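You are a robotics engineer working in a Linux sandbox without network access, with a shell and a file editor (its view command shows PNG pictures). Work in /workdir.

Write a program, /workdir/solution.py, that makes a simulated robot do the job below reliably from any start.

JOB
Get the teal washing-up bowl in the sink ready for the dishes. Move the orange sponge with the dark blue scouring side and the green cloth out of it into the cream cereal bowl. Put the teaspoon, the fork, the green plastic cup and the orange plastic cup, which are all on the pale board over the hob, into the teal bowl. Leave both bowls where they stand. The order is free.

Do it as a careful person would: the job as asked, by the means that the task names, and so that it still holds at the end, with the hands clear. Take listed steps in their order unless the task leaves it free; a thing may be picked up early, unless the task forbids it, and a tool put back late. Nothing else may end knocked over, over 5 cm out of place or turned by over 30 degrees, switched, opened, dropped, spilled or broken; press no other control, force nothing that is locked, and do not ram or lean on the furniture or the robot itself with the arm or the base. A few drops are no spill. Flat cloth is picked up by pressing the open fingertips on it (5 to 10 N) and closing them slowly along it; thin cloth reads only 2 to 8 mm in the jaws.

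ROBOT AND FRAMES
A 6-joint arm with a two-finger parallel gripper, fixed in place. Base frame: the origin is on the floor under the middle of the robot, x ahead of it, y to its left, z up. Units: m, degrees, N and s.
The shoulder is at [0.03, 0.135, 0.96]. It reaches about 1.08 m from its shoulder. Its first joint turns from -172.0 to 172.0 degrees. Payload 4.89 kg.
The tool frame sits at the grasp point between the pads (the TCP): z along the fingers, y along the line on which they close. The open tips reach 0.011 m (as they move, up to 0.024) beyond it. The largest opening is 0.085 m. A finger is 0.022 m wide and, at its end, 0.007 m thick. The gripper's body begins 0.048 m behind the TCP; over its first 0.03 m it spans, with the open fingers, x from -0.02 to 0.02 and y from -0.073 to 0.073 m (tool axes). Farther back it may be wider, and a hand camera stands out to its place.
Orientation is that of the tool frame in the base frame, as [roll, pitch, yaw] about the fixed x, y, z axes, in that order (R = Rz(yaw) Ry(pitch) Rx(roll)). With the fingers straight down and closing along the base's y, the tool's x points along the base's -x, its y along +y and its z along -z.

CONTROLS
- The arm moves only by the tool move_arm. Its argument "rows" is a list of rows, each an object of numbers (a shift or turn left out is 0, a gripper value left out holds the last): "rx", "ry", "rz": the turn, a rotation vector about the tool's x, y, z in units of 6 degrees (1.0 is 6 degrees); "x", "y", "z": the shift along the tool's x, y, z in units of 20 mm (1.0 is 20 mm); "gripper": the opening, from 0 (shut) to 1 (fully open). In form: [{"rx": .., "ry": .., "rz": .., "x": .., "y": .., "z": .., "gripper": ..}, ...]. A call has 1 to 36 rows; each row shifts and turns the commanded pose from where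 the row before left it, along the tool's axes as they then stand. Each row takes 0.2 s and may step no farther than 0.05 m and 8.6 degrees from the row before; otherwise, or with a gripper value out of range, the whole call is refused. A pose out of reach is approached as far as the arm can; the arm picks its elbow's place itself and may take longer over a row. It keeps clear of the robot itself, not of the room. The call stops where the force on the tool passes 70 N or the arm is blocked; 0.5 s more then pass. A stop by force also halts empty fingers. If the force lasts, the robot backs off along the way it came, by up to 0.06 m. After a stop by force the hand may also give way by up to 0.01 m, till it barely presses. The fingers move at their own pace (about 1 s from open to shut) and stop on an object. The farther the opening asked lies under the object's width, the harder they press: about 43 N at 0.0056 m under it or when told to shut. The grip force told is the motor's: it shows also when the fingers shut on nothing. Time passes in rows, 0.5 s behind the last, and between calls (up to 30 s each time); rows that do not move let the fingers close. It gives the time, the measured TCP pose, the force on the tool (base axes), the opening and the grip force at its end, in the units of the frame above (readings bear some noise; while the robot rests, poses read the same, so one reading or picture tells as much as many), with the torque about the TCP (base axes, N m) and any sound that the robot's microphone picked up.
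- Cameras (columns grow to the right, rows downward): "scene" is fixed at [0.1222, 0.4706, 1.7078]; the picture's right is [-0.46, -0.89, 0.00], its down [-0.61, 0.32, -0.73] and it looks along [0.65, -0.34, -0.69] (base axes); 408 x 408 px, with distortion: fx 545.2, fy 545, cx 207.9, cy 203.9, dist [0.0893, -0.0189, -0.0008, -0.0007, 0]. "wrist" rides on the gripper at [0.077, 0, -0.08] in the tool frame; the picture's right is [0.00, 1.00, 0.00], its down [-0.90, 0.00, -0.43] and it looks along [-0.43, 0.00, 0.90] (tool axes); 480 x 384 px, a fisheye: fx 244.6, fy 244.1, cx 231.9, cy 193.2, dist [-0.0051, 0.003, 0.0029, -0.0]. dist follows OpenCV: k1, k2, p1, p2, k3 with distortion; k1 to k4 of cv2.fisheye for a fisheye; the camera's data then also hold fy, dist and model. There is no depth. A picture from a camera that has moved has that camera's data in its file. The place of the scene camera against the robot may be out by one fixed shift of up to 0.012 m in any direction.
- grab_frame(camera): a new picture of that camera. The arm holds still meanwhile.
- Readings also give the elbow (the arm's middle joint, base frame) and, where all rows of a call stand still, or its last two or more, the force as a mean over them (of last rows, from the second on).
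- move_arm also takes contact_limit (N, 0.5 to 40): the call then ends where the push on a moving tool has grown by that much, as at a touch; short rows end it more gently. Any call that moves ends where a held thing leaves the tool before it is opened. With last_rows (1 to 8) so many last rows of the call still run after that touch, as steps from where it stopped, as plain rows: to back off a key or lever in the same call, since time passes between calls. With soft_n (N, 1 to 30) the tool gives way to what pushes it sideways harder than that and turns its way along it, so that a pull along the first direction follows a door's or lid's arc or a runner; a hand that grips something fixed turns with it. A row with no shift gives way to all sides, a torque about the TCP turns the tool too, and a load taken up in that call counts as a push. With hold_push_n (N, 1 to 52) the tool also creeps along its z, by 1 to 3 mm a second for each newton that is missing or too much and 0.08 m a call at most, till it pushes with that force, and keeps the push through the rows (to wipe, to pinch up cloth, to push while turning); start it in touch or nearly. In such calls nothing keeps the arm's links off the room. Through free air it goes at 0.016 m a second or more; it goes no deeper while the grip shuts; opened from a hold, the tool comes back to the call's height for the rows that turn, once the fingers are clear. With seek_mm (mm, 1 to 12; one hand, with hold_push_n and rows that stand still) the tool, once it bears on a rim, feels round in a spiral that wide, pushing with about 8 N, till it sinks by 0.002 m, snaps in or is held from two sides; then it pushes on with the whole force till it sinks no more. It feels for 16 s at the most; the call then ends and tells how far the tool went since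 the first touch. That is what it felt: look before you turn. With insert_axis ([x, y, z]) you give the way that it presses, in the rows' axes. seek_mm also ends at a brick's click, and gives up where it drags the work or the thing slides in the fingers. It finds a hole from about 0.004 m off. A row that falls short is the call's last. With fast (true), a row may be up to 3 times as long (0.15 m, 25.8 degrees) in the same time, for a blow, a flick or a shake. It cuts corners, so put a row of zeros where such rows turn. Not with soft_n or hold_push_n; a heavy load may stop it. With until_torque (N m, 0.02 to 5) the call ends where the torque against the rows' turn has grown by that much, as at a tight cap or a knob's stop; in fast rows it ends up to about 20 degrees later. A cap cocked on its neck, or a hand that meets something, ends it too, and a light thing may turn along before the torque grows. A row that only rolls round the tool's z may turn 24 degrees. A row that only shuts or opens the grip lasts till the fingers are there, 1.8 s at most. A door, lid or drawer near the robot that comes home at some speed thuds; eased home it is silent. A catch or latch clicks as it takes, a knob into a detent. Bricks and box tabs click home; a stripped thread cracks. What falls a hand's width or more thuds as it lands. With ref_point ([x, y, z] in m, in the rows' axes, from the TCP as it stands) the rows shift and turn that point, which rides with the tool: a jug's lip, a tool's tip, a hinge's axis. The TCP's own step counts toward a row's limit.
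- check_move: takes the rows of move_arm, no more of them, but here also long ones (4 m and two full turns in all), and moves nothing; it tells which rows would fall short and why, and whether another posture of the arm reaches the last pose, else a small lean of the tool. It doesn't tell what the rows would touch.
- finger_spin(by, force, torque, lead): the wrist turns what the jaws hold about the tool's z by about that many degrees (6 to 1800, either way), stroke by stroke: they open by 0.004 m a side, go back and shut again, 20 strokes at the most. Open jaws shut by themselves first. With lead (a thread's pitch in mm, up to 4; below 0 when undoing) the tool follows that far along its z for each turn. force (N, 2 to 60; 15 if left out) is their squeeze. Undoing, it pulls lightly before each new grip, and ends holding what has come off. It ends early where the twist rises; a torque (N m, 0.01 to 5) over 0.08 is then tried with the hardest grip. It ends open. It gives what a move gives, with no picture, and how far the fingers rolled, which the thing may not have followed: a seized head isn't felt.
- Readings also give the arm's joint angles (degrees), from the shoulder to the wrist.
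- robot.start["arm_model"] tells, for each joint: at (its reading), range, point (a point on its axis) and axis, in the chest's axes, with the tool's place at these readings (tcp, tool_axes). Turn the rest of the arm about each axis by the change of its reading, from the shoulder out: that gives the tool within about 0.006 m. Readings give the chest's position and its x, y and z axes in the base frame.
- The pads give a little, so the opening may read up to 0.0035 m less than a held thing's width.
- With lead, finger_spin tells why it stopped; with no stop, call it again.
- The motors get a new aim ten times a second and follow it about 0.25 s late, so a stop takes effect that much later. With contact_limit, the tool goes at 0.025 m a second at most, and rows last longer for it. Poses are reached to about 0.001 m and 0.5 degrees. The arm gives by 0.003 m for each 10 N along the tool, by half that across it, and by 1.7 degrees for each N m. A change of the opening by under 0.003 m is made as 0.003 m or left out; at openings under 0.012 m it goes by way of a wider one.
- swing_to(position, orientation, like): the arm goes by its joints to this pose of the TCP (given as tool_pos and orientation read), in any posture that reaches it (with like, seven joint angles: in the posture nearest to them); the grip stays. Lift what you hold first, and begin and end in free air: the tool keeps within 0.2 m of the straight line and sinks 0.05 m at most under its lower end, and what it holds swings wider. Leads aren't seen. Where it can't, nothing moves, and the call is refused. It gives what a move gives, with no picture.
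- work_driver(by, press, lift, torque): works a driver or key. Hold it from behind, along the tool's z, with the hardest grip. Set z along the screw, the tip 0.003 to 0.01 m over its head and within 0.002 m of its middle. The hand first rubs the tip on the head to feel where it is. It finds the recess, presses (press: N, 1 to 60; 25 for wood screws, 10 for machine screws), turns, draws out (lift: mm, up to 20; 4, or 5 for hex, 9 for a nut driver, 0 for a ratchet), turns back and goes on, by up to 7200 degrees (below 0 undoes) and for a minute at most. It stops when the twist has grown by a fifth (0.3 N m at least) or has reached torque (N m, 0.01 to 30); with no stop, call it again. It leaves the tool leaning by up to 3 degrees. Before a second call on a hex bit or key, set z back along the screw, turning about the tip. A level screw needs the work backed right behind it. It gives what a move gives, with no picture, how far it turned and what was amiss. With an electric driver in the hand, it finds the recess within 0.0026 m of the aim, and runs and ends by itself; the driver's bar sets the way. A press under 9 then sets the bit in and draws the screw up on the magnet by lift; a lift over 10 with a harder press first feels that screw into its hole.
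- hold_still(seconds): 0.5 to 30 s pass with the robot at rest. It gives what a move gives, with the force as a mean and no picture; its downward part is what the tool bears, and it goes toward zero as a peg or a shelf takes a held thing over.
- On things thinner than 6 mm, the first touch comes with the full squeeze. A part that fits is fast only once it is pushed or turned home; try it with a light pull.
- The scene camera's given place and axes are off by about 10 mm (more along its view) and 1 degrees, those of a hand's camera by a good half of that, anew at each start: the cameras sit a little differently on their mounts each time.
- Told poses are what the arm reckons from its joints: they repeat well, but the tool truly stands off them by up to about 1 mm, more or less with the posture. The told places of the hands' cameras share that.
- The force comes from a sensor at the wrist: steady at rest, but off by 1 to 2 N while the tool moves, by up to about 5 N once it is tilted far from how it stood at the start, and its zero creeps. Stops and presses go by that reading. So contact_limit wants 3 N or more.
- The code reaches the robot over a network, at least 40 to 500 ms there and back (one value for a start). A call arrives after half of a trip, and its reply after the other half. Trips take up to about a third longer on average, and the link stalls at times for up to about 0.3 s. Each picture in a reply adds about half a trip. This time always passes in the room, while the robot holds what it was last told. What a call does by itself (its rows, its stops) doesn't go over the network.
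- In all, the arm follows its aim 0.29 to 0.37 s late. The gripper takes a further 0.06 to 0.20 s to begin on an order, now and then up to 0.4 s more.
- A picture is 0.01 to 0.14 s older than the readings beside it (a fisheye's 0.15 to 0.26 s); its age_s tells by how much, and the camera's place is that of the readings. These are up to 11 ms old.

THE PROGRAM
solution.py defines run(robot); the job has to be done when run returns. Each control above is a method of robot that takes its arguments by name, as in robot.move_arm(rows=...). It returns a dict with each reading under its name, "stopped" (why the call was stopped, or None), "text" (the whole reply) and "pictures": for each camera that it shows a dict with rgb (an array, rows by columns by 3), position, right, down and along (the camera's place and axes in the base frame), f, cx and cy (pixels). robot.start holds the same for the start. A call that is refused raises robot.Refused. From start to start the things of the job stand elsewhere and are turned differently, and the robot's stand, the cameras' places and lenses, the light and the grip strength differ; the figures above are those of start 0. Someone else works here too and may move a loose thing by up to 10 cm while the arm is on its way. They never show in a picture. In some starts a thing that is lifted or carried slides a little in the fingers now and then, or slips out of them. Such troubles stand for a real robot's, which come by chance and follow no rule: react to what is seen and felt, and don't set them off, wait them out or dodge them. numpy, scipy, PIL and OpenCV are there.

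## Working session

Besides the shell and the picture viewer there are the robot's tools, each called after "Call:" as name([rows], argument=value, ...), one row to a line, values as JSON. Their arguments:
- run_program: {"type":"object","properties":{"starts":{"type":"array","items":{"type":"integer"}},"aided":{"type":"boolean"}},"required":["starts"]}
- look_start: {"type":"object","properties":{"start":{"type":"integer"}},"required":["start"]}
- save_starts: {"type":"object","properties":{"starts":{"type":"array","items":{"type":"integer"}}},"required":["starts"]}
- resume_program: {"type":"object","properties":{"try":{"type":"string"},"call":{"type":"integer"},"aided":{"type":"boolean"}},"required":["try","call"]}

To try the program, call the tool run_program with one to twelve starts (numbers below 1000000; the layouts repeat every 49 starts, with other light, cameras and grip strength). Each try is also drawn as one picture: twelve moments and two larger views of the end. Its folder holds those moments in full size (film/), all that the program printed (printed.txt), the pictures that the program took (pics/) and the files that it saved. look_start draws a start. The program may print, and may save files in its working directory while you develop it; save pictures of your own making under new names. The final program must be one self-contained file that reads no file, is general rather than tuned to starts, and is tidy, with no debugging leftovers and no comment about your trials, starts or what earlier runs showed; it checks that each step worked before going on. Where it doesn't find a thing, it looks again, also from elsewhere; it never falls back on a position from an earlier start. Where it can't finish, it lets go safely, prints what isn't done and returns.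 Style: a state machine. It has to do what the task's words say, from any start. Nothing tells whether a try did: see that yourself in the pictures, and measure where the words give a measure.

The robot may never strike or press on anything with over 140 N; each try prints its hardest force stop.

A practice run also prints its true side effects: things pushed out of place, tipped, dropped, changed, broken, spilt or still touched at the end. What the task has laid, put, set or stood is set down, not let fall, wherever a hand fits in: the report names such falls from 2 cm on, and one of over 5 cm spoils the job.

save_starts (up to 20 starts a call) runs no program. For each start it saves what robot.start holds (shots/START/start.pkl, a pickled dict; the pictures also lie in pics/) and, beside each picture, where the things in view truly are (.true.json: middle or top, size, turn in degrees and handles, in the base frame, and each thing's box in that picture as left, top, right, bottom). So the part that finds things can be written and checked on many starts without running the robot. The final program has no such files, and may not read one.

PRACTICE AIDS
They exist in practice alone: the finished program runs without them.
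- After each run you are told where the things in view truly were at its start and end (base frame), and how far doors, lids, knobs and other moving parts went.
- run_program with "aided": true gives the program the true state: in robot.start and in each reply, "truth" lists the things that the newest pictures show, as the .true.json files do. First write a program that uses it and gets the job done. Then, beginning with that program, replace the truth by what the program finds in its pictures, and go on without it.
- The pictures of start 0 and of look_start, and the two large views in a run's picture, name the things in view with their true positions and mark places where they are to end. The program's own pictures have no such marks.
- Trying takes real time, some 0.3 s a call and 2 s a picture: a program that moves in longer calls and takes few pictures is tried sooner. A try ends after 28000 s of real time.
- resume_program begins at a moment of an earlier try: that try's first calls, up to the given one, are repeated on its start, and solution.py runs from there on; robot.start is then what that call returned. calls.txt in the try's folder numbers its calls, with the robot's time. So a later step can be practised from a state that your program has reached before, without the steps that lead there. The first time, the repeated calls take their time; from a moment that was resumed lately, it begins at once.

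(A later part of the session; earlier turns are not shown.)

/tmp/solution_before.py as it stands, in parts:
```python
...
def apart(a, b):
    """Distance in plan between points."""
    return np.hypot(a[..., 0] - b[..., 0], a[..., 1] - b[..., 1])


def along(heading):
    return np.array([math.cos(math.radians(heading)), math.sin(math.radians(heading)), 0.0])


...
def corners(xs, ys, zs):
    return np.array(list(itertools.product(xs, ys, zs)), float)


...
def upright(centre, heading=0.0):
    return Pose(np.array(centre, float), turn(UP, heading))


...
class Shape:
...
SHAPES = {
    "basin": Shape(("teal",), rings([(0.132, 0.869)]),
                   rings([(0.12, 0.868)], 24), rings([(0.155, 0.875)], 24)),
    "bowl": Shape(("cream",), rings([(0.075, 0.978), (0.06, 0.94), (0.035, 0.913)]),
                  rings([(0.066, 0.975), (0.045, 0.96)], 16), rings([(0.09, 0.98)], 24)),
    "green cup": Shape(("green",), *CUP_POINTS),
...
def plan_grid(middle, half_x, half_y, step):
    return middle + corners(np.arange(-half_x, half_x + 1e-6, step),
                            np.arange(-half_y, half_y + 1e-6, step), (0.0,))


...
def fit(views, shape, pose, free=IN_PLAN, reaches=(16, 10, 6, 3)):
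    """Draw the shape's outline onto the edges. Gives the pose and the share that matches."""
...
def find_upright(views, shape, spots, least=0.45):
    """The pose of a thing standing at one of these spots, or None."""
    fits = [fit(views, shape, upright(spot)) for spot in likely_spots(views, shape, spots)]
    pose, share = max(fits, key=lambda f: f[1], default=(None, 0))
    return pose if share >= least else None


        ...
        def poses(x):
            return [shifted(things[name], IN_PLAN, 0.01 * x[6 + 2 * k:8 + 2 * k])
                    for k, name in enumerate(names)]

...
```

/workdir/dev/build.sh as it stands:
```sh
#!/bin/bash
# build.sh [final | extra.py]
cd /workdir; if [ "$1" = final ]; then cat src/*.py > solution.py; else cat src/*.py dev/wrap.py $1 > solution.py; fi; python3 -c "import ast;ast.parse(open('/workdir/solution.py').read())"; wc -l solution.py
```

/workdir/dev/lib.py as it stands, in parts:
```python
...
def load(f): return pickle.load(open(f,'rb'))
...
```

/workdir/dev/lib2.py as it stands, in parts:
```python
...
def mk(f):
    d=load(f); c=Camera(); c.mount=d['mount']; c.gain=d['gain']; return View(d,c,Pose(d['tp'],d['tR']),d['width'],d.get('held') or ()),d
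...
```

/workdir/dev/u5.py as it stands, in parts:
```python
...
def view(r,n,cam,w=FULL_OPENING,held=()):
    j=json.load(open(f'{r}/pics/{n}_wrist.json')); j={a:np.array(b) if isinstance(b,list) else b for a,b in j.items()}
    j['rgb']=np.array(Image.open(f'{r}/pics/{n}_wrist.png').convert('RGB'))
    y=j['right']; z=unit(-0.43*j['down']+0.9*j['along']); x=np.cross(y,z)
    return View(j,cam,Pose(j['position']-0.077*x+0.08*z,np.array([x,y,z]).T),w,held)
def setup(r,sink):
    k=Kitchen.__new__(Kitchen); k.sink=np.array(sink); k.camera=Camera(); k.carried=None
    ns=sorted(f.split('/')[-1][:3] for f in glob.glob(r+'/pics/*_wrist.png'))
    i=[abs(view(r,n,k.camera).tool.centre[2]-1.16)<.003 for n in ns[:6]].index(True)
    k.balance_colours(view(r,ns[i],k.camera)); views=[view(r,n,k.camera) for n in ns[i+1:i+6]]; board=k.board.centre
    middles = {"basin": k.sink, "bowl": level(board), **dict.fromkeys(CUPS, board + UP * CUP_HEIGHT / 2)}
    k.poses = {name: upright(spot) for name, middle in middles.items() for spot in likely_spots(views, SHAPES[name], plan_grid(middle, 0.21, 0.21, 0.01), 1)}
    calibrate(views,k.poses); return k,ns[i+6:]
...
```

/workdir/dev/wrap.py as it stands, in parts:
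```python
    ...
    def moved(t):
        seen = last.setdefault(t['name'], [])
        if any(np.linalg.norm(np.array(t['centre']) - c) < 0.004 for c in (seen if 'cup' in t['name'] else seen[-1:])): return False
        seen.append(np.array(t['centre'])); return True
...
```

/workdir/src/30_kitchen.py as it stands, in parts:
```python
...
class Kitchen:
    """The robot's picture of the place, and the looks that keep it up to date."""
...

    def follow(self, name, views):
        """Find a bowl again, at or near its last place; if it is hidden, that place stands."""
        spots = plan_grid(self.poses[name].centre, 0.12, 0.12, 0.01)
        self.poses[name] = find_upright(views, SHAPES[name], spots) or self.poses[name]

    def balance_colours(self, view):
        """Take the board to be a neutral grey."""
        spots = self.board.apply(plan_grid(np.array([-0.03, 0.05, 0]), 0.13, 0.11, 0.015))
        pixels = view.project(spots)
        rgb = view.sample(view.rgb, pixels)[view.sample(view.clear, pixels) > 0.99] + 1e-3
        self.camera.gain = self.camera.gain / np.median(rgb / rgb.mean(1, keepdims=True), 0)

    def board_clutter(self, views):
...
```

```bash
cd /workdir && rm -rf src_v6 && cp -r src src_v6 && python - <<'E'
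s=open('src/30_kitchen.py').read()
a=s.index('    def follow(self, name, views):'); b=s.index('    def balance_colours')
s=s[:a]+'''    def follow(self, name, views):
        """Find a bowl again; if it is hidden, its last place stands.

        Glare can look like a bowl, so a place elsewhere has to fit clearly better than the last.
        """
        shape, old = SHAPES[name], self.poses[name]
        near, share = fit(views, shape, old)
        spots = plan_grid(old.centre, 0.12, 0.12, 0.01)
        elsewhere = find_upright(views, shape, spots, max(0.45, share + 0.25))
        self.poses[name] = elsewhere or (near if share >= 0.45 else old)

'''+s[b:]
open('src/30_kitchen.py','w').write(s)
E
cat > dev/u7.py <<'E'
exec(open('/workdir/dev/u5.py').read().split("if __name__")[0])
from multiprocessing import Pool
def old_follow(v,name,p): return (find_upright([v],SHAPES[name],plan_grid(p,.12,.12,.01)) or upright(p)).centre
def new_follow(v,name,p):
    k=Kitchen.__new__(Kitchen); k.poses={name:upright(p)}; k.follow(name,[v]); return k.poses[name].centre
def one(r):
    rng=np.random.default_rng(len(r)+int(r[-3:])); out=[]
    for f in sorted(glob.glob(r+'/f*_wrist.pkl')):
        d=load(f)
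        if 'bowl' not in d['poses']: continue
        for name in ('bowl','basin'):
            p=d['poses'][name][0]
            if apart(d['tp'],p)<(.13 if name=='bowl' else .1) and d['tp'][2]>1.01 and (name=='basin' or d['tp'][2]<1.13 or d['held']):
                v,_=mk(f); q=p+along(rng.uniform(0,360))*rng.uniform(.025,.1)
                out.append((name=='bowl',)+tuple(apart(g(v,name,s),p) for s in (p,q) for g in (old_follow,new_follow)))
    return out
if __name__=='__main__':
    o=np.array(sum(Pool(4).map(one,sorted(glob.glob('/workdir/runs/03[56]_*'))),[]))
    for b,n in ((1,'bowl'),(0,'basin')):
        x=o[o[:,0]==b][:,1:]; print(n,len(x),'off by >2 cm: still(old,new) moved(old,new)',(x>.02).sum(0),'median mm',(np.median(x,0)*1000).round(1))
    r='/workdir/runs/049_start2946'; k,ns=setup(r,[.916,-.211,0]); v=view(r,'077',k.camera)
    P=np.array([.807,.134,0])+corners(np.arange(-.004,.006,.002),np.arange(-.004,.006,.002),(0,))
    print('2946 jumps old/new',[sum(apart(g(v,'bowl',p),p)>.02 for p in P) for g in (old_follow,new_follow)])
E
OMP_NUM_THREADS=1 timeout 550 python dev/u7.py
```

```text
bowl 148 off by >2 cm: still(old,new) moved(old,new) [ 0  0 22 21] median mm [0.8 0.8 1.6 1.7]
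basin 313 off by >2 cm: still(old,new) moved(old,new) [0 0 1 2] median mm [0.5 0.5 0.5 0.6]
2946 jumps old/new [np.int64(3), np.int64(0)]
```

```bash
cd /workdir && dev/build.sh final && awk 'length>100' solution.py | wc -l && grep -nE "open\(|np\.load|pickle|imwrite|truth|cutlery_on_board" solution.py; rm -rf src_v7; cp -r src src_v7; md5sum solution.py
```

```text
1598 solution.py
0
b38ea9f69b25d6bece0c75130d2dac80  solution.py
```

Call:
run_program(starts=[3430,3436,3443,3447,3450,3451,3453,3455,3456,3458,3462,3465])

```text
start 3430: the program ran to its end; ended at 301 s after 141 calls; force stops 0; side effects: none; picture: runs/050_start3430/film.png
truly, at the start (base frame, m): scouring sponge middle [0.845, -0.229, 0.819]; cereal bowl middle [0.736, 0.152, 0.946], turned 0.0 degrees; microfibre cloth middle [0.824, -0.138, 0.792], its own corners [[0.768, -0.074, 0.842], [0.739, -0.21, 0.805], [0.875, -0.146, 0.812], [0.897, -0.11, 0.824]], 41% lying open; teaspoon middle [0.682, 0.306, 0.919], turned -158.0 degrees; washing-up bowl middle [0.816, -0.161, 0.824], turned -87.0 degrees; fork middle [0.762, 0.408, 0.923], turned -175.0 degrees; plastic cup middle [0.869, 0.163, 0.962], turned 78.0 degrees; plastic cup middle [0.837, 0.315, 0.962], turned 96.0 degrees; hob cover board middle [0.737, 0.279, 0.906], turned -93.0 degrees
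truly, at the end (base frame, m): scouring sponge middle [0.735, 0.125, 0.974]; cereal bowl middle [0.736, 0.158, 0.946], turned -1.0 degrees; microfibre cloth middle [0.743, 0.186, 0.967], its own corners [[0.718, 0.196, 0.933], [0.721, 0.14, 0.923], [0.781, 0.168, 0.935], [0.738, 0.207, 0.939]], 18% lying open; teaspoon middle [0.818, -0.163, 0.781], turned 100.0 degrees; washing-up bowl middle [0.817, -0.161, 0.824], turned -87.0 degrees; fork middle [0.818, -0.159, 0.817], turned 99.0 degrees; plastic cup middle [0.77, -0.159, 0.824], turned 49.0 degrees; plastic cup middle [0.864, -0.147, 0.824], turned 68.0 degrees; hob cover board middle [0.737, 0.279, 0.906], turned -93.0 degrees
truly, parts that move: flame guard turns from 0 (shut) to 94 (open) degrees: 94 at the start, 94 to 94 on the way, 94 at the end; folding leaf turns from 0 (shut) to 165 (open) degrees: -0 at the start, -0 to -0 on the way, -0 at the end; sink plug's pull ring turns from 0 (shut) to 180 (open) degrees: -0 at the start, -0 to -0 on the way, -0 at the end; worktop lid turns from 0 (shut) to 97 (open) degrees: 97 at the start, 97 to 97 on the way, 97 at the end; tap spout turns from 0 (shut) to 90 (open) degrees: 0 at the start, 0 to 0 on the way, 0 at the end; hot tap turns from 0 (shut) to 120 (open) degrees: 0 at the start, 0 to 0 on the way, 0 at the end; cold tap turns from 0 (shut) to 120 (open) degrees: 0 at the start, 0 to 0 on the way, 0 at the end; spout hinge turns from 0 (shut) to 88 (open) degrees: 0 at the start, 0 to 0 on the way, 0 at the end
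Moving the cloth.
Moving the sponge.
Moving the teaspoon.
Moving the fork.
Moving the green cup.
Moving the orange cup.
The job is done.

start 3436: the program ran to its end; ended at 359 s after 153 calls; force stops 0; side effects: none; picture: runs/050_start3436/film.png
truly, at the start (base frame, m): scouring sponge middle [0.945, -0.279, 0.819]; cereal bowl middle [0.805, 0.127, 0.946], turned -11.0 degrees; microfibre cloth middle [0.924, -0.188, 0.792], its own corners [[0.868, -0.124, 0.842], [0.839, -0.26, 0.805], [0.975, -0.196, 0.812], [0.997, -0.16, 0.824]], 41% lying open; teaspoon middle [0.899, 0.339, 0.919], turned 87.0 degrees; washing-up bowl middle [0.916, -0.211, 0.824], turned -87.0 degrees; fork middle [0.763, 0.377, 0.923], turned -160.0 degrees; plastic cup middle [0.954, 0.098, 0.962], turned -4.0 degrees; plastic cup middle [0.988, 0.285, 0.962], turned -98.0 degrees
truly, at the end (base frame, m): scouring sponge middle [0.804, 0.097, 0.973]; cereal bowl middle [0.805, 0.131, 0.946], turned -12.0 degrees; microfibre cloth middle [0.809, 0.15, 0.966], its own corners [[0.776, 0.166, 0.936], [0.807, 0.116, 0.924], [0.843, 0.16, 0.937], [0.808, 0.175, 0.934]], 17% lying open; teaspoon middle [0.911, -0.214, 0.781], turned 101.0 degrees; washing-up bowl middle [0.912, -0.213, 0.824], turned -87.0 degrees; fork middle [0.912, -0.211, 0.817], turned 100.0 degrees; plastic cup middle [0.865, -0.214, 0.824], turned -28.0 degrees; plastic cup middle [0.961, -0.213, 0.824], turned -130.0 degrees; hob cover board middle [0.837, 0.229, 0.906], turned -93.0 degrees
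truly, parts that move: flame guard turns from 0 (shut) to 94 (open) degrees: 94 at the start, 94 to 94 on the way, 94 at the end; rear ring knob turns from 0 (shut) to 150 (open) degrees: 0 at the start, 0 to 0 on the way, 0 at the end; front ring knob turns from 0 (shut) to 150 (open) degrees: 0 at the start, 0 to 0 on the way, 0 at the end; large ring knob turns from 0 (shut) to 150 (open) degrees: 0 at the start, 0 to 0 on the way, 0 at the end; folding leaf turns from 0 (shut) to 165 (open) degrees: -0 at the start, -0 to -0 on the way, -0 at the end; sink plug's pull ring turns from 0 (shut) to 180 (open) degrees: -0 at the start, -0 to -0 on the way, -0 at the end; tap spout turns from 0 (shut) to 90 (open) degrees: 0 at the start, 0 to 0 on the way, 0 at the end; hot tap turns from 0 (shut) to 120 (open) degrees: 0 at the start, 0 to 0 on the way, 0 at the end
Moving the cloth.
Moving the sponge.
GRASP: stopped in row 1: the held thing left the tool; the commanded pose is now the measured one
Moving the sponge.
Moving the teaspoon.
Moving the fork.
Moving the green cup.
Moving the orange cup.
The job is done.

start 3443: the program ran to its end; ended at 307 s after 142 calls; force stops 0; side effects: none; picture: runs/050_start3443/film.png
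truly, at the start (base frame, m): scouring sponge middle [0.845, -0.229, 0.819]; cereal bowl middle [0.69, 0.18, 0.946], turned -90.0 degrees; microfibre cloth middle [0.824, -0.138, 0.792], its own corners [[0.768, -0.074, 0.842], [0.739, -0.21, 0.805], [0.875, -0.146, 0.812], [0.897, -0.11, 0.824]], 41% lying open; teaspoon middle [0.619, 0.42, 0.919], turned 60.0 degrees; washing-up bowl middle [0.816, -0.161, 0.824], turned -87.0 degrees; fork middle [0.819, 0.444, 0.923], turned -174.0 degrees; plastic cup middle [0.873, 0.165, 0.962], turned 113.0 degrees; plastic cup middle [0.851, 0.298, 0.962], turned 104.0 degrees
truly, at the end (base frame, m): scouring sponge middle [0.689, 0.153, 0.97]; cereal bowl middle [0.69, 0.183, 0.946], turned -90.0 degrees; microfibre cloth middle [0.696, 0.207, 0.968], its own corners [[0.665, 0.226, 0.943], [0.689, 0.155, 0.923], [0.713, 0.211, 0.927], [0.692, 0.233, 0.939]], 18% lying open; teaspoon middle [0.816, -0.166, 0.781], turned -78.0 degrees; washing-up bowl middle [0.815, -0.161, 0.824], turned -87.0 degrees; fork middle [0.817, -0.165, 0.813], turned 105.0 degrees; plastic cup middle [0.77, -0.173, 0.824], turned 109.0 degrees; plastic cup middle [0.864, -0.149, 0.824], turned 72.0 degrees
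truly, parts that move: flame guard turns from 0 (shut) to 94 (open) degrees: 94 at the start, 94 to 94 on the way, 94 at the end; rear ring knob turns from 0 (shut) to 150 (open) degrees: 0 at the start, 0 to 0 on the way, 0 at the end; front ring knob turns from 0 (shut) to 150 (open) degrees: 0 at the start, 0 to 0 on the way, 0 at the end; large ring knob turns from 0 (shut) to 150 (open) degrees: 0 at the start, 0 to 0 on the way, 0 at the end; folding leaf turns from 0 (shut) to 165 (open) degrees: -0 at the start, -0 to -0 on the way, -0 at the end; sink plug's pull ring turns from 0 (shut) to 180 (open) degrees: -0 at the start, -0 to -0 on the way, -0 at the end; worktop lid turns from 0 (shut) to 97 (open) degrees: 97 at the start, 97 to 97 on the way, 97 at the end; tap spout turns from 0 (shut) to 90 (open) degrees: 0 at the start, 0 to 0 on the way, 0 at the end
Moving the cloth.
Moving the sponge.
Moving the teaspoon.
Moving the fork.
Moving the green cup.
Moving the orange cup.
The job is done.

start 3447: the program ran to its end; ended at 317 s after 144 calls; force stops 0; side effects: none; picture: runs/050_start3447/film.png
truly, at the start (base frame, m): scouring sponge middle [0.945, -0.179, 0.819]; cereal bowl middle [0.801, 0.22, 0.946], turned 157.0 degrees; microfibre cloth middle [0.924, -0.088, 0.792], its own corners [[0.868, -0.024, 0.842], [0.839, -0.16, 0.805], [0.975, -0.096, 0.812], [0.997, -0.06, 0.824]], 41% lying open; teaspoon middle [0.732, 0.391, 0.919], turned 168.0 degrees; washing-up bowl middle [0.916, -0.11, 0.824], turned -87.0 degrees; fork middle [0.829, 0.479, 0.923], turned -18.0 degrees; plastic cup middle [0.98, 0.223, 0.962], turned 138.0 degrees; plastic cup middle [0.98, 0.369, 0.962], turned -54.0 degrees
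truly, at the end (base frame, m): scouring sponge middle [0.799, 0.188, 0.973]; cereal bowl middle [0.801, 0.22, 0.946], turned 157.0 degrees; microfibre cloth middle [0.802, 0.242, 0.966], its own corners [[0.779, 0.263, 0.938], [0.807, 0.193, 0.923], [0.847, 0.254, 0.952], [0.802, 0.269, 0.938]], 16% lying open; teaspoon middle [0.915, -0.117, 0.781], turned -80.0 degrees; washing-up bowl middle [0.917, -0.115, 0.824], turned -87.0 degrees; fork middle [0.915, -0.114, 0.818], turned 101.0 degrees; plastic cup middle [0.868, -0.115, 0.824], turned 117.0 degrees; plastic cup middle [0.964, -0.104, 0.824], turned -83.0 degrees
truly, parts that move: flame guard turns from 0 (shut) to 94 (open) degrees: 94 at the start, 94 to 94 on the way, 94 at the end; rear ring knob turns from 0 (shut) to 150 (open) degrees: 0 at the start, 0 to 0 on the way, 0 at the end; front ring knob turns from 0 (shut) to 150 (open) degrees: 0 at the start, 0 to 0 on the way, 0 at the end; large ring knob turns from 0 (shut) to 150 (open) degrees: 0 at the start, 0 to 0 on the way, 0 at the end; folding leaf turns from 0 (shut) to 165 (open) degrees: -0 at the start, -0 to -0 on the way, -0 at the end; sink plug's pull ring turns from 0 (shut) to 180 (open) degrees: -0 at the start, -0 to -0 on the way, -0 at the end; worktop lid turns from 0 (shut) to 97 (open) degrees: 97 at the start, 97 to 97 on the way, 97 at the end; tap spout turns from 0 (shut) to 90 (open) degrees: 0 at the start, 0 to 0 on the way, 0 at the end
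Moving the cloth.
Moving the sponge.
Moving the teaspoon.
Moving the fork.
Moving the green cup.
Moving the orange cup.
The job is done.

start 3450: the program ran to its end; ended at 326 s after 141 calls; force stops 0; side effects: none; picture: runs/050_start3450/film.png
truly, at the start (base frame, m): scouring sponge middle [0.845, -0.179, 0.819]; cereal bowl middle [0.66, 0.236, 0.946], turned -107.0 degrees; microfibre cloth middle [0.824, -0.088, 0.792], its own corners [[0.768, -0.024, 0.842], [0.739, -0.16, 0.805], [0.875, -0.096, 0.812], [0.897, -0.06, 0.824]], 41% lying open; teaspoon middle [0.839, 0.318, 0.919], turned -159.0 degrees; washing-up bowl middle [0.816, -0.11, 0.824], turned -87.0 degrees; fork middle [0.639, 0.407, 0.923], turned 11.0 degrees; plastic cup middle [0.831, 0.179, 0.962], turned -7.0 degrees; plastic cup middle [0.891, 0.425, 0.962], turned -89.0 degrees
truly, at the end (base frame, m): scouring sponge middle [0.66, 0.212, 0.978]; cereal bowl middle [0.664, 0.247, 0.946], turned -108.0 degrees; microfibre cloth middle [0.673, 0.27, 0.964], its own corners [[0.651, 0.278, 0.925], [0.648, 0.262, 0.925], [0.7, 0.282, 0.94], [0.664, 0.295, 0.936]], 17% lying open; teaspoon middle [0.815, -0.112, 0.781], turned 100.0 degrees; washing-up bowl middle [0.816, -0.111, 0.824], turned -87.0 degrees; fork middle [0.817, -0.11, 0.818], turned 100.0 degrees; plastic cup middle [0.767, -0.108, 0.824], turned -28.0 degrees; plastic cup middle [0.862, -0.097, 0.824], turned -125.0 degrees; hob cover board middle [0.737, 0.329, 0.906], turned -93.0 degrees
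truly, parts that move: flame guard turns from 0 (shut) to 94 (open) degrees: 94 at the start, 94 to 94 on the way, 94 at the end; rear ring knob turns from 0 (shut) to 150 (open) degrees: 0 at the start, 0 to 0 on the way, 0 at the end; front ring knob turns from 0 (shut) to 150 (open) degrees: 0 at the start, 0 to 0 on the way, 0 at the end; large ring knob turns from 0 (shut) to 150 (open) degrees: 0 at the start, 0 to 0 on the way, 0 at the end; folding leaf turns from 0 (shut) to 165 (open) degrees: -0 at the start, -0 to -0 on the way, -0 at the end; sink plug's pull ring turns from 0 (shut) to 180 (open) degrees: -0 at the start, -0 to -0 on the way, -0 at the end; worktop lid turns from 0 (shut) to 97 (open) degrees: 97 at the start, 97 to 97 on the way, 97 at the end; tap spout turns from 0 (shut) to 90 (open) degrees: 0 at the start, 0 to 0 on the way, 0 at the end
Moving the cloth.
Moving the sponge.
Moving the teaspoon.
Moving the fork.
Moving the green cup.
Moving the orange cup.
The job is done.

start 3451: the program ran to its end; ended at 285 s after 141 calls; force stops 0; side effects: none; picture: runs/050_start3451/film.png
truly, at the start (base frame, m): scouring sponge middle [0.845, -0.279, 0.819]; cereal bowl middle [0.71, 0.111, 0.946], turned 2.0 degrees; microfibre cloth middle [0.824, -0.188, 0.792], its own corners [[0.768, -0.124, 0.842], [0.739, -0.26, 0.805], [0.875, -0.196, 0.812], [0.897, -0.16, 0.824]], 41% lying open; teaspoon middle [0.726, 0.272, 0.919], turned 34.0 degrees; washing-up bowl middle [0.816, -0.21, 0.824], turned -87.0 degrees; fork middle [0.724, 0.359, 0.923], turned -177.0 degrees; plastic cup middle [0.858, 0.113, 0.962], turned -89.0 degrees; plastic cup middle [0.867, 0.261, 0.962], turned -159.0 degrees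; hob cover board middle [0.737, 0.229, 0.906], turned -93.0 degrees
truly, at the end (base frame, m): scouring sponge middle [0.709, 0.082, 0.971]; cereal bowl middle [0.71, 0.114, 0.946], turned 1.0 degrees; microfibre cloth middle [0.718, 0.135, 0.968], its own corners [[0.686, 0.159, 0.942], [0.704, 0.094, 0.923], [0.73, 0.149, 0.93], [0.716, 0.163, 0.938]], 17% lying open; teaspoon middle [0.815, -0.207, 0.781], turned -81.0 degrees; washing-up bowl middle [0.816, -0.21, 0.824], turned -87.0 degrees; fork middle [0.816, -0.211, 0.818], turned 101.0 degrees; plastic cup middle [0.77, -0.222, 0.824], turned -93.0 degrees; plastic cup middle [0.865, -0.21, 0.824], turned 168.0 degrees
truly, parts that move: flame guard turns from 0 (shut) to 94 (open) degrees: 94 at the start, 94 to 94 on the way, 94 at the end; rear ring knob turns from 0 (shut) to 150 (open) degrees: 0 at the start, 0 to 0 on the way, 0 at the end; front ring knob turns from 0 (shut) to 150 (open) degrees: 0 at the start, 0 to 0 on the way, 0 at the end; large ring knob turns from 0 (shut) to 150 (open) degrees: 0 at the start, 0 to 0 on the way, 0 at the end; folding leaf turns from 0 (shut) to 165 (open) degrees: -0 at the start, -0 to -0 on the way, -0 at the end; sink plug's pull ring turns from 0 (shut) to 180 (open) degrees: -0 at the start, -0 to -0 on the way, -0 at the end; tap spout turns from 0 (shut) to 90 (open) degrees: 0 at the start, 0 to 0 on the way, 0 at the end; hot tap turns from 0 (shut) to 120 (open) degrees: 0 at the start, 0 to 0 on the way, 0 at the end
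Moving the cloth.
Moving the sponge.
Moving the teaspoon.
Moving the fork.
Moving the green cup.
Moving the orange cup.
The job is done.

start 3453: the program ran to its end; ended at 315 s after 150 calls; force stops 0; side effects: none; picture: runs/050_start3453/film.png
truly, at the start (base frame, m): scouring sponge middle [0.845, -0.279, 0.819]; cereal bowl middle [0.696, 0.111, 0.946], turned -75.0 degrees; microfibre cloth middle [0.824, -0.188, 0.792], its own corners [[0.768, -0.124, 0.842], [0.739, -0.26, 0.805], [0.875, -0.196, 0.812], [0.897, -0.16, 0.824]], 41% lying open; teaspoon middle [0.725, 0.282, 0.919], turned -151.0 degrees; washing-up bowl middle [0.816, -0.211, 0.824], turned -87.0 degrees; fork middle [0.69, 0.37, 0.923], turned 0.0 degrees; plastic cup middle [0.879, 0.125, 0.962], turned -30.0 degrees; plastic cup middle [0.893, 0.351, 0.962], turned 5.0 degrees
truly, at the end (base frame, m): scouring sponge middle [0.695, 0.084, 0.971]; cereal bowl middle [0.698, 0.115, 0.946], turned -76.0 degrees; microfibre cloth middle [0.707, 0.152, 0.963], its own corners [[0.692, 0.123, 0.923], [0.699, 0.089, 0.924], [0.706, 0.121, 0.939], [0.678, 0.19, 0.932]], 22% lying open; teaspoon middle [0.816, -0.213, 0.781], turned -80.0 degrees; washing-up bowl middle [0.816, -0.212, 0.824], turned -87.0 degrees; fork middle [0.815, -0.213, 0.818], turned -80.0 degrees; plastic cup middle [0.769, -0.223, 0.824], turned -34.0 degrees; plastic cup middle [0.865, -0.211, 0.824], turned -33.0 degrees; hob cover board middle [0.737, 0.229, 0.906], turned -93.0 degrees
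truly, parts that move: flame guard turns from 0 (shut) to 94 (open) degrees: 94 at the start, 94 to 94 on the way, 94 at the end; front ring knob turns from 0 (shut) to 150 (open) degrees: 0 at the start, 0 to 0 on the way, 0 at the end; rear ring knob turns from 0 (shut) to 150 (open) degrees: 0 at the start, 0 to 0 on the way, 0 at the end; folding leaf turns from 0 (shut) to 165 (open) degrees: -0 at the start, -0 to -0 on the way, -0 at the end; large ring knob turns from 0 (shut) to 150 (open) degrees: 0 at the start, 0 to 0 on the way, 0 at the end; tap spout turns from 0 (shut) to 90 (open) degrees: 0 at the start, 0 to 0 on the way, 0 at the end; sink plug's pull ring turns from 0 (shut) to 180 (open) degrees: -0 at the start, -0 to -0 on the way, -0 at the end; worktop lid turns from 0 (shut) to 97 (open) degrees: 97 at the start, 97 to 97 on the way, 97 at the end
Moving the cloth.
GRASP: stopped in row 6: the held thing left the tool; the commanded pose is now the measured one
Moving the cloth.
Moving the sponge.
Moving the teaspoon.
Moving the fork.
Moving the green cup.
Moving the orange cup.
The job is done.

start 3455: the program ran to its end; ended at 295 s after 141 calls; force stops 0; side effects: none; picture: runs/050_start3455/film.png
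truly, at the start (base frame, m): scouring sponge middle [0.895, -0.279, 0.819]; cereal bowl middle [0.744, 0.1, 0.946], turned -89.0 degrees; microfibre cloth middle [0.874, -0.188, 0.792], its own corners [[0.818, -0.124, 0.842], [0.789, -0.26, 0.805], [0.925, -0.196, 0.812], [0.947, -0.16, 0.824]], 41% lying open; teaspoon middle [0.712, 0.265, 0.919], turned -138.0 degrees; washing-up bowl middle [0.866, -0.211, 0.824], turned -87.0 degrees; fork middle [0.681, 0.376, 0.923], turned 14.0 degrees; plastic cup middle [0.892, 0.104, 0.962], turned -114.0 degrees; plastic cup middle [0.919, 0.275, 0.962], turned -58.0 degrees
truly, at the end (base frame, m): scouring sponge middle [0.743, 0.076, 0.969]; cereal bowl middle [0.743, 0.107, 0.946], turned -91.0 degrees; microfibre cloth middle [0.753, 0.128, 0.964], its own corners [[0.734, 0.162, 0.948], [0.714, 0.091, 0.927], [0.762, 0.132, 0.928], [0.756, 0.146, 0.931]], 15% lying open; teaspoon middle [0.865, -0.207, 0.781], turned -80.0 degrees; washing-up bowl middle [0.866, -0.208, 0.824], turned -87.0 degrees; fork middle [0.866, -0.211, 0.816], turned -79.0 degrees; plastic cup middle [0.82, -0.219, 0.824], turned -115.0 degrees; plastic cup middle [0.915, -0.206, 0.824], turned -90.0 degrees; hob cover board middle [0.787, 0.229, 0.906], turned -93.0 degrees
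truly, parts that move: flame guard turns from 0 (shut) to 94 (open) degrees: 94 at the start, 94 to 94 on the way, 94 at the end; front ring knob turns from 0 (shut) to 150 (open) degrees: 0 at the start, 0 to 0 on the way, 0 at the end; folding leaf turns from 0 (shut) to 165 (open) degrees: -0 at the start, -0 to -0 on the way, -0 at the end; sink plug's pull ring turns from 0 (shut) to 180 (open) degrees: -0 at the start, -0 to -0 on the way, -0 at the end; worktop lid turns from 0 (shut) to 97 (open) degrees: 97 at the start, 97 to 97 on the way, 97 at the end; tap spout turns from 0 (shut) to 90 (open) degrees: 0 at the start, 0 to 0 on the way, 0 at the end; hot tap turns from 0 (shut) to 120 (open) degrees: 0 at the start, 0 to 0 on the way, 0 at the end; cold tap turns from 0 (shut) to 120 (open) degrees: 0 at the start, 0 to 0 on the way, 0 at the end
Moving the cloth.
Moving the sponge.
Moving the teaspoon.
Moving the fork.
Moving the green cup.
Moving the orange cup.
The job is done.

start 3456: the program ran to its end; ended at 299 s after 143 calls; force stops 0; side effects: none; picture: runs/050_start3456/film.png
truly, at the start (base frame, m): scouring sponge middle [0.845, -0.179, 0.819]; cereal bowl middle [0.69, 0.23, 0.946], turned -90.0 degrees; microfibre cloth middle [0.824, -0.088, 0.792], its own corners [[0.768, -0.024, 0.842], [0.739, -0.16, 0.805], [0.875, -0.096, 0.812], [0.897, -0.06, 0.824]], 41% lying open; teaspoon middle [0.69, 0.38, 0.919], turned 0.0 degrees; washing-up bowl middle [0.816, -0.111, 0.824], turned -87.0 degrees; fork middle [0.728, 0.47, 0.923], turned 157.0 degrees; plastic cup middle [0.867, 0.191, 0.962], turned -61.0 degrees; plastic cup middle [0.892, 0.377, 0.962], turned 155.0 degrees
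truly, at the end (base frame, m): scouring sponge middle [0.691, 0.203, 0.97]; cereal bowl middle [0.69, 0.234, 0.946], turned -90.0 degrees; microfibre cloth middle [0.698, 0.257, 0.968], its own corners [[0.698, 0.286, 0.945], [0.724, 0.199, 0.941], [0.771, 0.231, 0.983], [0.677, 0.27, 0.929]], 18% lying open; teaspoon middle [0.816, -0.113, 0.781], turned 99.0 degrees; washing-up bowl middle [0.816, -0.11, 0.824], turned -87.0 degrees; fork middle [0.816, -0.108, 0.816], turned 101.0 degrees; plastic cup middle [0.769, -0.11, 0.824], turned -83.0 degrees; plastic cup middle [0.865, -0.097, 0.824], turned 122.0 degrees; hob cover board middle [0.737, 0.329, 0.906], turned -93.0 degrees
truly, parts that move: flame guard turns from 0 (shut) to 94 (open) degrees: 94 at the start, 94 to 94 on the way, 94 at the end; folding leaf turns from 0 (shut) to 165 (open) degrees: -0 at the start, -0 to -0 on the way, -0 at the end; rear ring knob turns from 0 (shut) to 150 (open) degrees: 0 at the start, 0 to 0 on the way, 0 at the end; front ring knob turns from 0 (shut) to 150 (open) degrees: 0 at the start, 0 to 0 on the way, 0 at the end; large ring knob turns from 0 (shut) to 150 (open) degrees: 0 at the start, 0 to 0 on the way, 0 at the end; worktop lid turns from 0 (shut) to 97 (open) degrees: 97 at the start, 97 to 97 on the way, 97 at the end; tap spout turns from 0 (shut) to 90 (open) degrees: 0 at the start, 0 to 0 on the way, 0 at the end; sink plug's pull ring turns from 0 (shut) to 180 (open) degrees: -0 at the start, -0 to -0 on the way, -0 at the end
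Moving the cloth.
Moving the sponge.
Moving the teaspoon.
Moving the fork.
Moving the green cup.
Moving the orange cup.
The job is done.

start 3458: the program ran to its end; ended at 342 s after 156 calls; force stops 0; side effects: none; picture: runs/050_start3458/film.png
truly, at the start (base frame, m): scouring sponge middle [0.845, -0.229, 0.819]; cereal bowl middle [0.689, 0.155, 0.946], turned 173.0 degrees; microfibre cloth middle [0.824, -0.138, 0.792], its own corners [[0.768, -0.074, 0.842], [0.739, -0.21, 0.805], [0.875, -0.146, 0.812], [0.897, -0.11, 0.824]], 41% lying open; teaspoon middle [0.653, 0.331, 0.919], turned -176.0 degrees; washing-up bowl middle [0.816, -0.161, 0.824], turned -87.0 degrees; fork middle [0.69, 0.42, 0.923], turned 0.0 degrees; plastic cup middle [0.846, 0.16, 0.962], turned -165.0 degrees; plastic cup middle [0.89, 0.271, 0.962], turned -89.0 degrees
truly, at the end (base frame, m): scouring sponge middle [0.688, 0.121, 0.976]; cereal bowl middle [0.689, 0.161, 0.946], turned 172.0 degrees; microfibre cloth middle [0.695, 0.184, 0.965], its own corners [[0.669, 0.211, 0.944], [0.687, 0.145, 0.924], [0.734, 0.187, 0.944], [0.701, 0.21, 0.94]], 15% lying open; teaspoon middle [0.816, -0.167, 0.781], turned 101.0 degrees; washing-up bowl middle [0.816, -0.164, 0.824], turned -87.0 degrees; fork middle [0.814, -0.163, 0.817], turned 100.0 degrees; plastic cup middle [0.771, -0.176, 0.824], turned -169.0 degrees; plastic cup middle [0.865, -0.152, 0.824], turned -133.0 degrees
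truly, parts that move: flame guard turns from 0 (shut) to 94 (open) degrees: 94 at the start, 94 to 94 on the way, 94 at the end; front ring knob turns from 0 (shut) to 150 (open) degrees: 0 at the start, 0 to 0 on the way, 0 at the end; large ring knob turns from 0 (shut) to 150 (open) degrees: 0 at the start, 0 to 0 on the way, 0 at the end; folding leaf turns from 0 (shut) to 165 (open) degrees: -0 at the start, -0 to -0 on the way, -0 at the end; sink plug's pull ring turns from 0 (shut) to 180 (open) degrees: -0 at the start, -0 to -0 on the way, -0 at the end; worktop lid turns from 0 (shut) to 97 (open) degrees: 97 at the start, 97 to 97 on the way, 97 at the end; tap spout turns from 0 (shut) to 90 (open) degrees: 0 at the start, 0 to 0 on the way, 0 at the end; hot tap turns from 0 (shut) to 120 (open) degrees: 0 at the start, 0 to 0 on the way, 0 at the end
Moving the cloth.
Moving the sponge.
Moving the teaspoon.
Moving the fork.
GRASP: the fork is no longer under the fingers
Moving the fork.
Moving the green cup.
Moving the orange cup.
The job is done.

start 3462: the program ran to its end; ended at 353 s after 145 calls; force stops 0; side effects: none; picture: runs/050_start3462/film.png
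truly, at the start (base frame, m): scouring sponge middle [0.845, -0.279, 0.819]; cereal bowl middle [0.69, 0.13, 0.946], turned -90.0 degrees; microfibre cloth middle [0.824, -0.188, 0.792], its own corners [[0.768, -0.124, 0.842], [0.739, -0.26, 0.805], [0.875, -0.196, 0.812], [0.897, -0.16, 0.824]], 41% lying open; teaspoon middle [0.635, 0.248, 0.919], turned -5.0 degrees; washing-up bowl middle [0.816, -0.21, 0.824], turned -87.0 degrees; fork middle [0.739, 0.378, 0.923], turned 6.0 degrees; plastic cup middle [0.877, 0.137, 0.962], turned -83.0 degrees; plastic cup middle [0.803, 0.295, 0.962], turned 23.0 degrees
truly, at the end (base frame, m): scouring sponge middle [0.69, 0.105, 0.976]; cereal bowl middle [0.689, 0.139, 0.946], turned -91.0 degrees; microfibre cloth middle [0.693, 0.166, 0.966], its own corners [[0.671, 0.186, 0.939], [0.677, 0.14, 0.922], [0.738, 0.166, 0.947], [0.703, 0.189, 0.941]], 15% lying open; teaspoon middle [0.808, -0.213, 0.781], turned 98.0 degrees; washing-up bowl middle [0.81, -0.21, 0.824], turned -87.0 degrees; fork middle [0.81, -0.21, 0.818], turned 95.0 degrees; plastic cup middle [0.761, -0.209, 0.824], turned -110.0 degrees; plastic cup middle [0.86, -0.209, 0.824], turned -13.0 degrees; hob cover board middle [0.737, 0.229, 0.906], turned -93.0 degrees
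truly, parts that move: flame guard turns from 0 (shut) to 94 (open) degrees: 94 at the start, 94 to 94 on the way, 94 at the end; folding leaf turns from 0 (shut) to 165 (open) degrees: -0 at the start, -0 to -0 on the way, -0 at the end; sink plug's pull ring turns from 0 (shut) to 180 (open) degrees: -0 at the start, -0 to -0 on the way, -0 at the end; worktop lid turns from 0 (shut) to 97 (open) degrees: 97 at the start, 97 to 97 on the way, 97 at the end; tap spout turns from 0 (shut) to 90 (open) degrees: 0 at the start, 0 to 0 on the way, 0 at the end; hot tap turns from 0 (shut) to 120 (open) degrees: 0 at the start, 0 to 0 on the way, 0 at the end; cold tap turns from 0 (shut) to 120 (open) degrees: 0 at the start, 0 to 0 on the way, 0 at the end; spout hinge turns from 0 (shut) to 88 (open) degrees: 0 at the start, 0 to 0 on the way, 0 at the end
Moving the cloth.
Moving the sponge.
Moving the teaspoon.
Moving the fork.
Moving the green cup.
Moving the orange cup.
The job is done.

start 3465: the program ran to its end; ended at 329 s after 156 calls; force stops 0; side effects: none; picture: runs/050_start3465/film.png
truly, at the start (base frame, m): scouring sponge middle [0.945, -0.279, 0.819]; cereal bowl middle [0.79, 0.13, 0.946], turned -90.0 degrees; microfibre cloth middle [0.924, -0.188, 0.792], its own corners [[0.868, -0.124, 0.842], [0.839, -0.26, 0.805], [0.975, -0.196, 0.812], [0.997, -0.16, 0.824]], 41% lying open; teaspoon middle [0.839, 0.313, 0.919], turned -5.0 degrees; washing-up bowl middle [0.916, -0.21, 0.824], turned -87.0 degrees; fork middle [0.79, 0.37, 0.923], turned 0.0 degrees; plastic cup middle [0.944, 0.115, 0.962], turned -52.0 degrees; plastic cup middle [0.976, 0.373, 0.962], turned 178.0 degrees
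truly, at the end (base frame, m): scouring sponge middle [0.786, 0.103, 0.974]; cereal bowl middle [0.789, 0.136, 0.946], turned -91.0 degrees; microfibre cloth middle [0.794, 0.157, 0.965], its own corners [[0.762, 0.176, 0.938], [0.791, 0.113, 0.925], [0.833, 0.165, 0.942], [0.788, 0.181, 0.934]], 15% lying open; teaspoon middle [0.917, -0.21, 0.781], turned -80.0 degrees; washing-up bowl middle [0.917, -0.214, 0.824], turned -87.0 degrees; fork middle [0.916, -0.212, 0.817], turned 101.0 degrees; plastic cup middle [0.87, -0.214, 0.824], turned -74.0 degrees; plastic cup middle [0.966, -0.201, 0.824], turned 142.0 degrees; hob cover board middle [0.837, 0.229, 0.906], turned -93.0 degrees
truly, parts that move: flame guard turns from 0 (shut) to 94 (open) degrees: 94 at the start, 94 to 94 on the way, 94 at the end; rear ring knob turns from 0 (shut) to 150 (open) degrees: 0 at the start, 0 to 0 on the way, 0 at the end; front ring knob turns from 0 (shut) to 150 (open) degrees: 0 at the start, 0 to 0 on the way, 0 at the end; large ring knob turns from 0 (shut) to 150 (open) degrees: 0 at the start, 0 to 0 on the way, 0 at the end; folding leaf turns from 0 (shut) to 165 (open) degrees: -0 at the start, -0 to -0 on the way, -0 at the end; sink plug's pull ring turns from 0 (shut) to 180 (open) degrees: -0 at the start, -0 to -0 on the way, -0 at the end; worktop lid turns from 0 (shut) to 97 (open) degrees: 97 at the start, 97 to 97 on the way, 97 at the end; tap spout turns from 0 (shut) to 90 (open) degrees: 0 at the start, 0 to 0 on the way, 0 at the end
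Moving the cloth.
Moving the sponge.
Moving the teaspoon.
GRASP: the teaspoon is no longer under the fingers
Moving the teaspoon.
Moving the fork.
Moving the green cup.
Moving the orange cup.
The job is done.
```

```bash
cd /workdir && md5sum solution.py && wc -l solution.py && python -c "import ast;ast.parse(open('solution.py').read());print('ok')" && ls && ls -dt */ | head -5 && find . -maxdepth 3 -path '*050*' | head -60
```

```text
b38ea9f69b25d6bece0c75130d2dac80  solution.py
1598 solution.py
ok
dev
pics
runs
shots
solution.py
src
src_v1
src_v2
src_v3
src_v4
src_v5
src_v6
src_v7
start0
viz
runs/
src_v7/
dev/
src_v6/
viz/
./runs/050_start3450
./runs/050_start3450/film
./runs/050_start3450/calls.txt
./runs/050_start3450/solution.py
./runs/050_start3450/printed.txt
./runs/050_start3450/pics
./runs/050_start3450/film.png
./runs/050_start3455
./runs/050_start3455/film
./runs/050_start3455/calls.txt
./runs/050_start3455/solution.py
./runs/050_start3455/printed.txt
./runs/050_start3455/pics
./runs/050_start3455/film.png
./runs/050_start3453
./runs/050_start3453/film
./runs/050_start3453/calls.txt
./runs/050_start3453/solution.py
./runs/050_start3453/printed.txt
./runs/050_start3453/pics
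./runs/050_start3453/film.png
./runs/050_start3443
./runs/050_start3443/film
./runs/050_start3443/calls.txt
./runs/050_start3443/solution.py
./runs/050_start3443/printed.txt
./runs/050_start3443/pics
./runs/050_start3443/film.png
./runs/050_start3451
./runs/050_start3451/film
./runs/050_start3451/calls.txt
./runs/050_start3451/solution.py
./runs/050_start3451/printed.txt
./runs/050_start3451/pics
./runs/050_start3451/film.png
./runs/050_start3465
./runs/050_start3465/film
./runs/050_start3465/calls.txt
./runs/050_start3465/solution.py
./runs/050_start3465/printed.txt
./runs/050_start3465/pics
./runs/050_start3465/film.png
./runs/050_start3436
./runs/050_start3436/film
./runs/050_start3436/calls.txt
./runs/050_start3436/solution.py
./runs/050_start3436/printed.txt
./runs/050_start3436/pics
./runs/050_start3436/film.png
./runs/050_start3458
./runs/050_start3458/film
./runs/050_start3458/calls.txt
./runs/050_start3458/solution.py
./runs/050_start3458/printed.txt
./runs/050_start3458/pics
./runs/050_start3458/film.png
./runs/050_start3456
./runs/050_start3456/film
./runs/050_start3456/calls.txt
./runs/050_start3456/solution.py
```

```bash
cd /workdir && for d in runs/050_*; do echo "== $d $(md5sum < $d/solution.py | cut -c1-8)"; cat $d/printed.txt; done; ls runs/050_start3453/film; python -c "
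from PIL import Image
import glob
print(Image.open('runs/050_start3453/film.png').size)
for f in sorted(glob.glob('runs/050_start3453/film/*')): print(f, Image.open(f).size)
"
```

```text
== runs/050_start3430 b38ea9f6
Moving the cloth.
Moving the sponge.
Moving the teaspoon.
Moving the fork.
Moving the green cup.
Moving the orange cup.
The job is done.
== runs/050_start3436 b38ea9f6
Moving the cloth.
Moving the sponge.
GRASP: stopped in row 1: the held thing left the tool; the commanded pose is now the measured one
Moving the sponge.
Moving the teaspoon.
Moving the fork.
Moving the green cup.
Moving the orange cup.
The job is done.
== runs/050_start3443 b38ea9f6
Moving the cloth.
Moving the sponge.
Moving the teaspoon.
Moving the fork.
Moving the green cup.
Moving the orange cup.
The job is done.
== runs/050_start3447 b38ea9f6
Moving the cloth.
Moving the sponge.
Moving the teaspoon.
Moving the fork.
Moving the green cup.
Moving the orange cup.
The job is done.
== runs/050_start3450 b38ea9f6
Moving the cloth.
Moving the sponge.
Moving the teaspoon.
Moving the fork.
Moving the green cup.
Moving the orange cup.
The job is done.
== runs/050_start3451 b38ea9f6
Moving the cloth.
Moving the sponge.
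Moving the teaspoon.
Moving the fork.
Moving the green cup.
Moving the orange cup.
The job is done.
== runs/050_start3453 b38ea9f6
Moving the cloth.
GRASP: stopped in row 6: the held thing left the tool; the commanded pose is now the measured one
Moving the cloth.
Moving the sponge.
Moving the teaspoon.
Moving the fork.
Moving the green cup.
Moving the orange cup.
The job is done.
== runs/050_start3455 b38ea9f6
Moving the cloth.
Moving the sponge.
Moving the teaspoon.
Moving the fork.
Moving the green cup.
Moving the orange cup.
The job is done.
== runs/050_start3456 b38ea9f6
Moving the cloth.
Moving the sponge.
Moving the teaspoon.
Moving the fork.
Moving the green cup.
Moving the orange cup.
The job is done.
== runs/050_start3458 b38ea9f6
Moving the cloth.
Moving the sponge.
Moving the teaspoon.
Moving the fork.
GRASP: the fork is no longer under the fingers
Moving the fork.
Moving the green cup.
Moving the orange cup.
The job is done.
== runs/050_start3462 b38ea9f6
Moving the cloth.
Moving the sponge.
Moving the teaspoon.
Moving the fork.
Moving the green cup.
Moving the orange cup.
The job is done.
== runs/050_start3465 b38ea9f6
Moving the cloth.
Moving the sponge.
Moving the teaspoon.
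GRASP: the teaspoon is no longer under the fingers
Moving the teaspoon.
Moving the fork.
Moving the green cup.
Moving the orange cup.
The job is done.
00_0s.png
01_18s.png
02_36s.png
03_60s.png
04_82s.png
05_108s.png
06_132s.png
07_157s.png
08_191s.png
09_229s.png
10_276s.png
11_315s.png
(1280, 1000)
runs/050_start3453/film/00_0s.png (640, 400)
runs/050_start3453/film/01_18s.png (640, 400)
runs/050_start3453/film/02_36s.png (640, 400)
runs/050_start3453/film/03_60s.png (640, 400)
runs/050_start3453/film/04_82s.png (640, 400)
runs/050_start3453/film/05_108s.png (640, 400)
runs/050_start3453/film/06_132s.png (640, 400)
runs/050_start3453/film/07_157s.png (640, 400)
runs/050_start3453/film/08_191s.png (640, 400)
runs/050_start3453/film/09_229s.png (640, 400)
runs/050_start3453/film/10_276s.png (640, 400)
runs/050_start3453/film/11_315s.png (640, 400)
```

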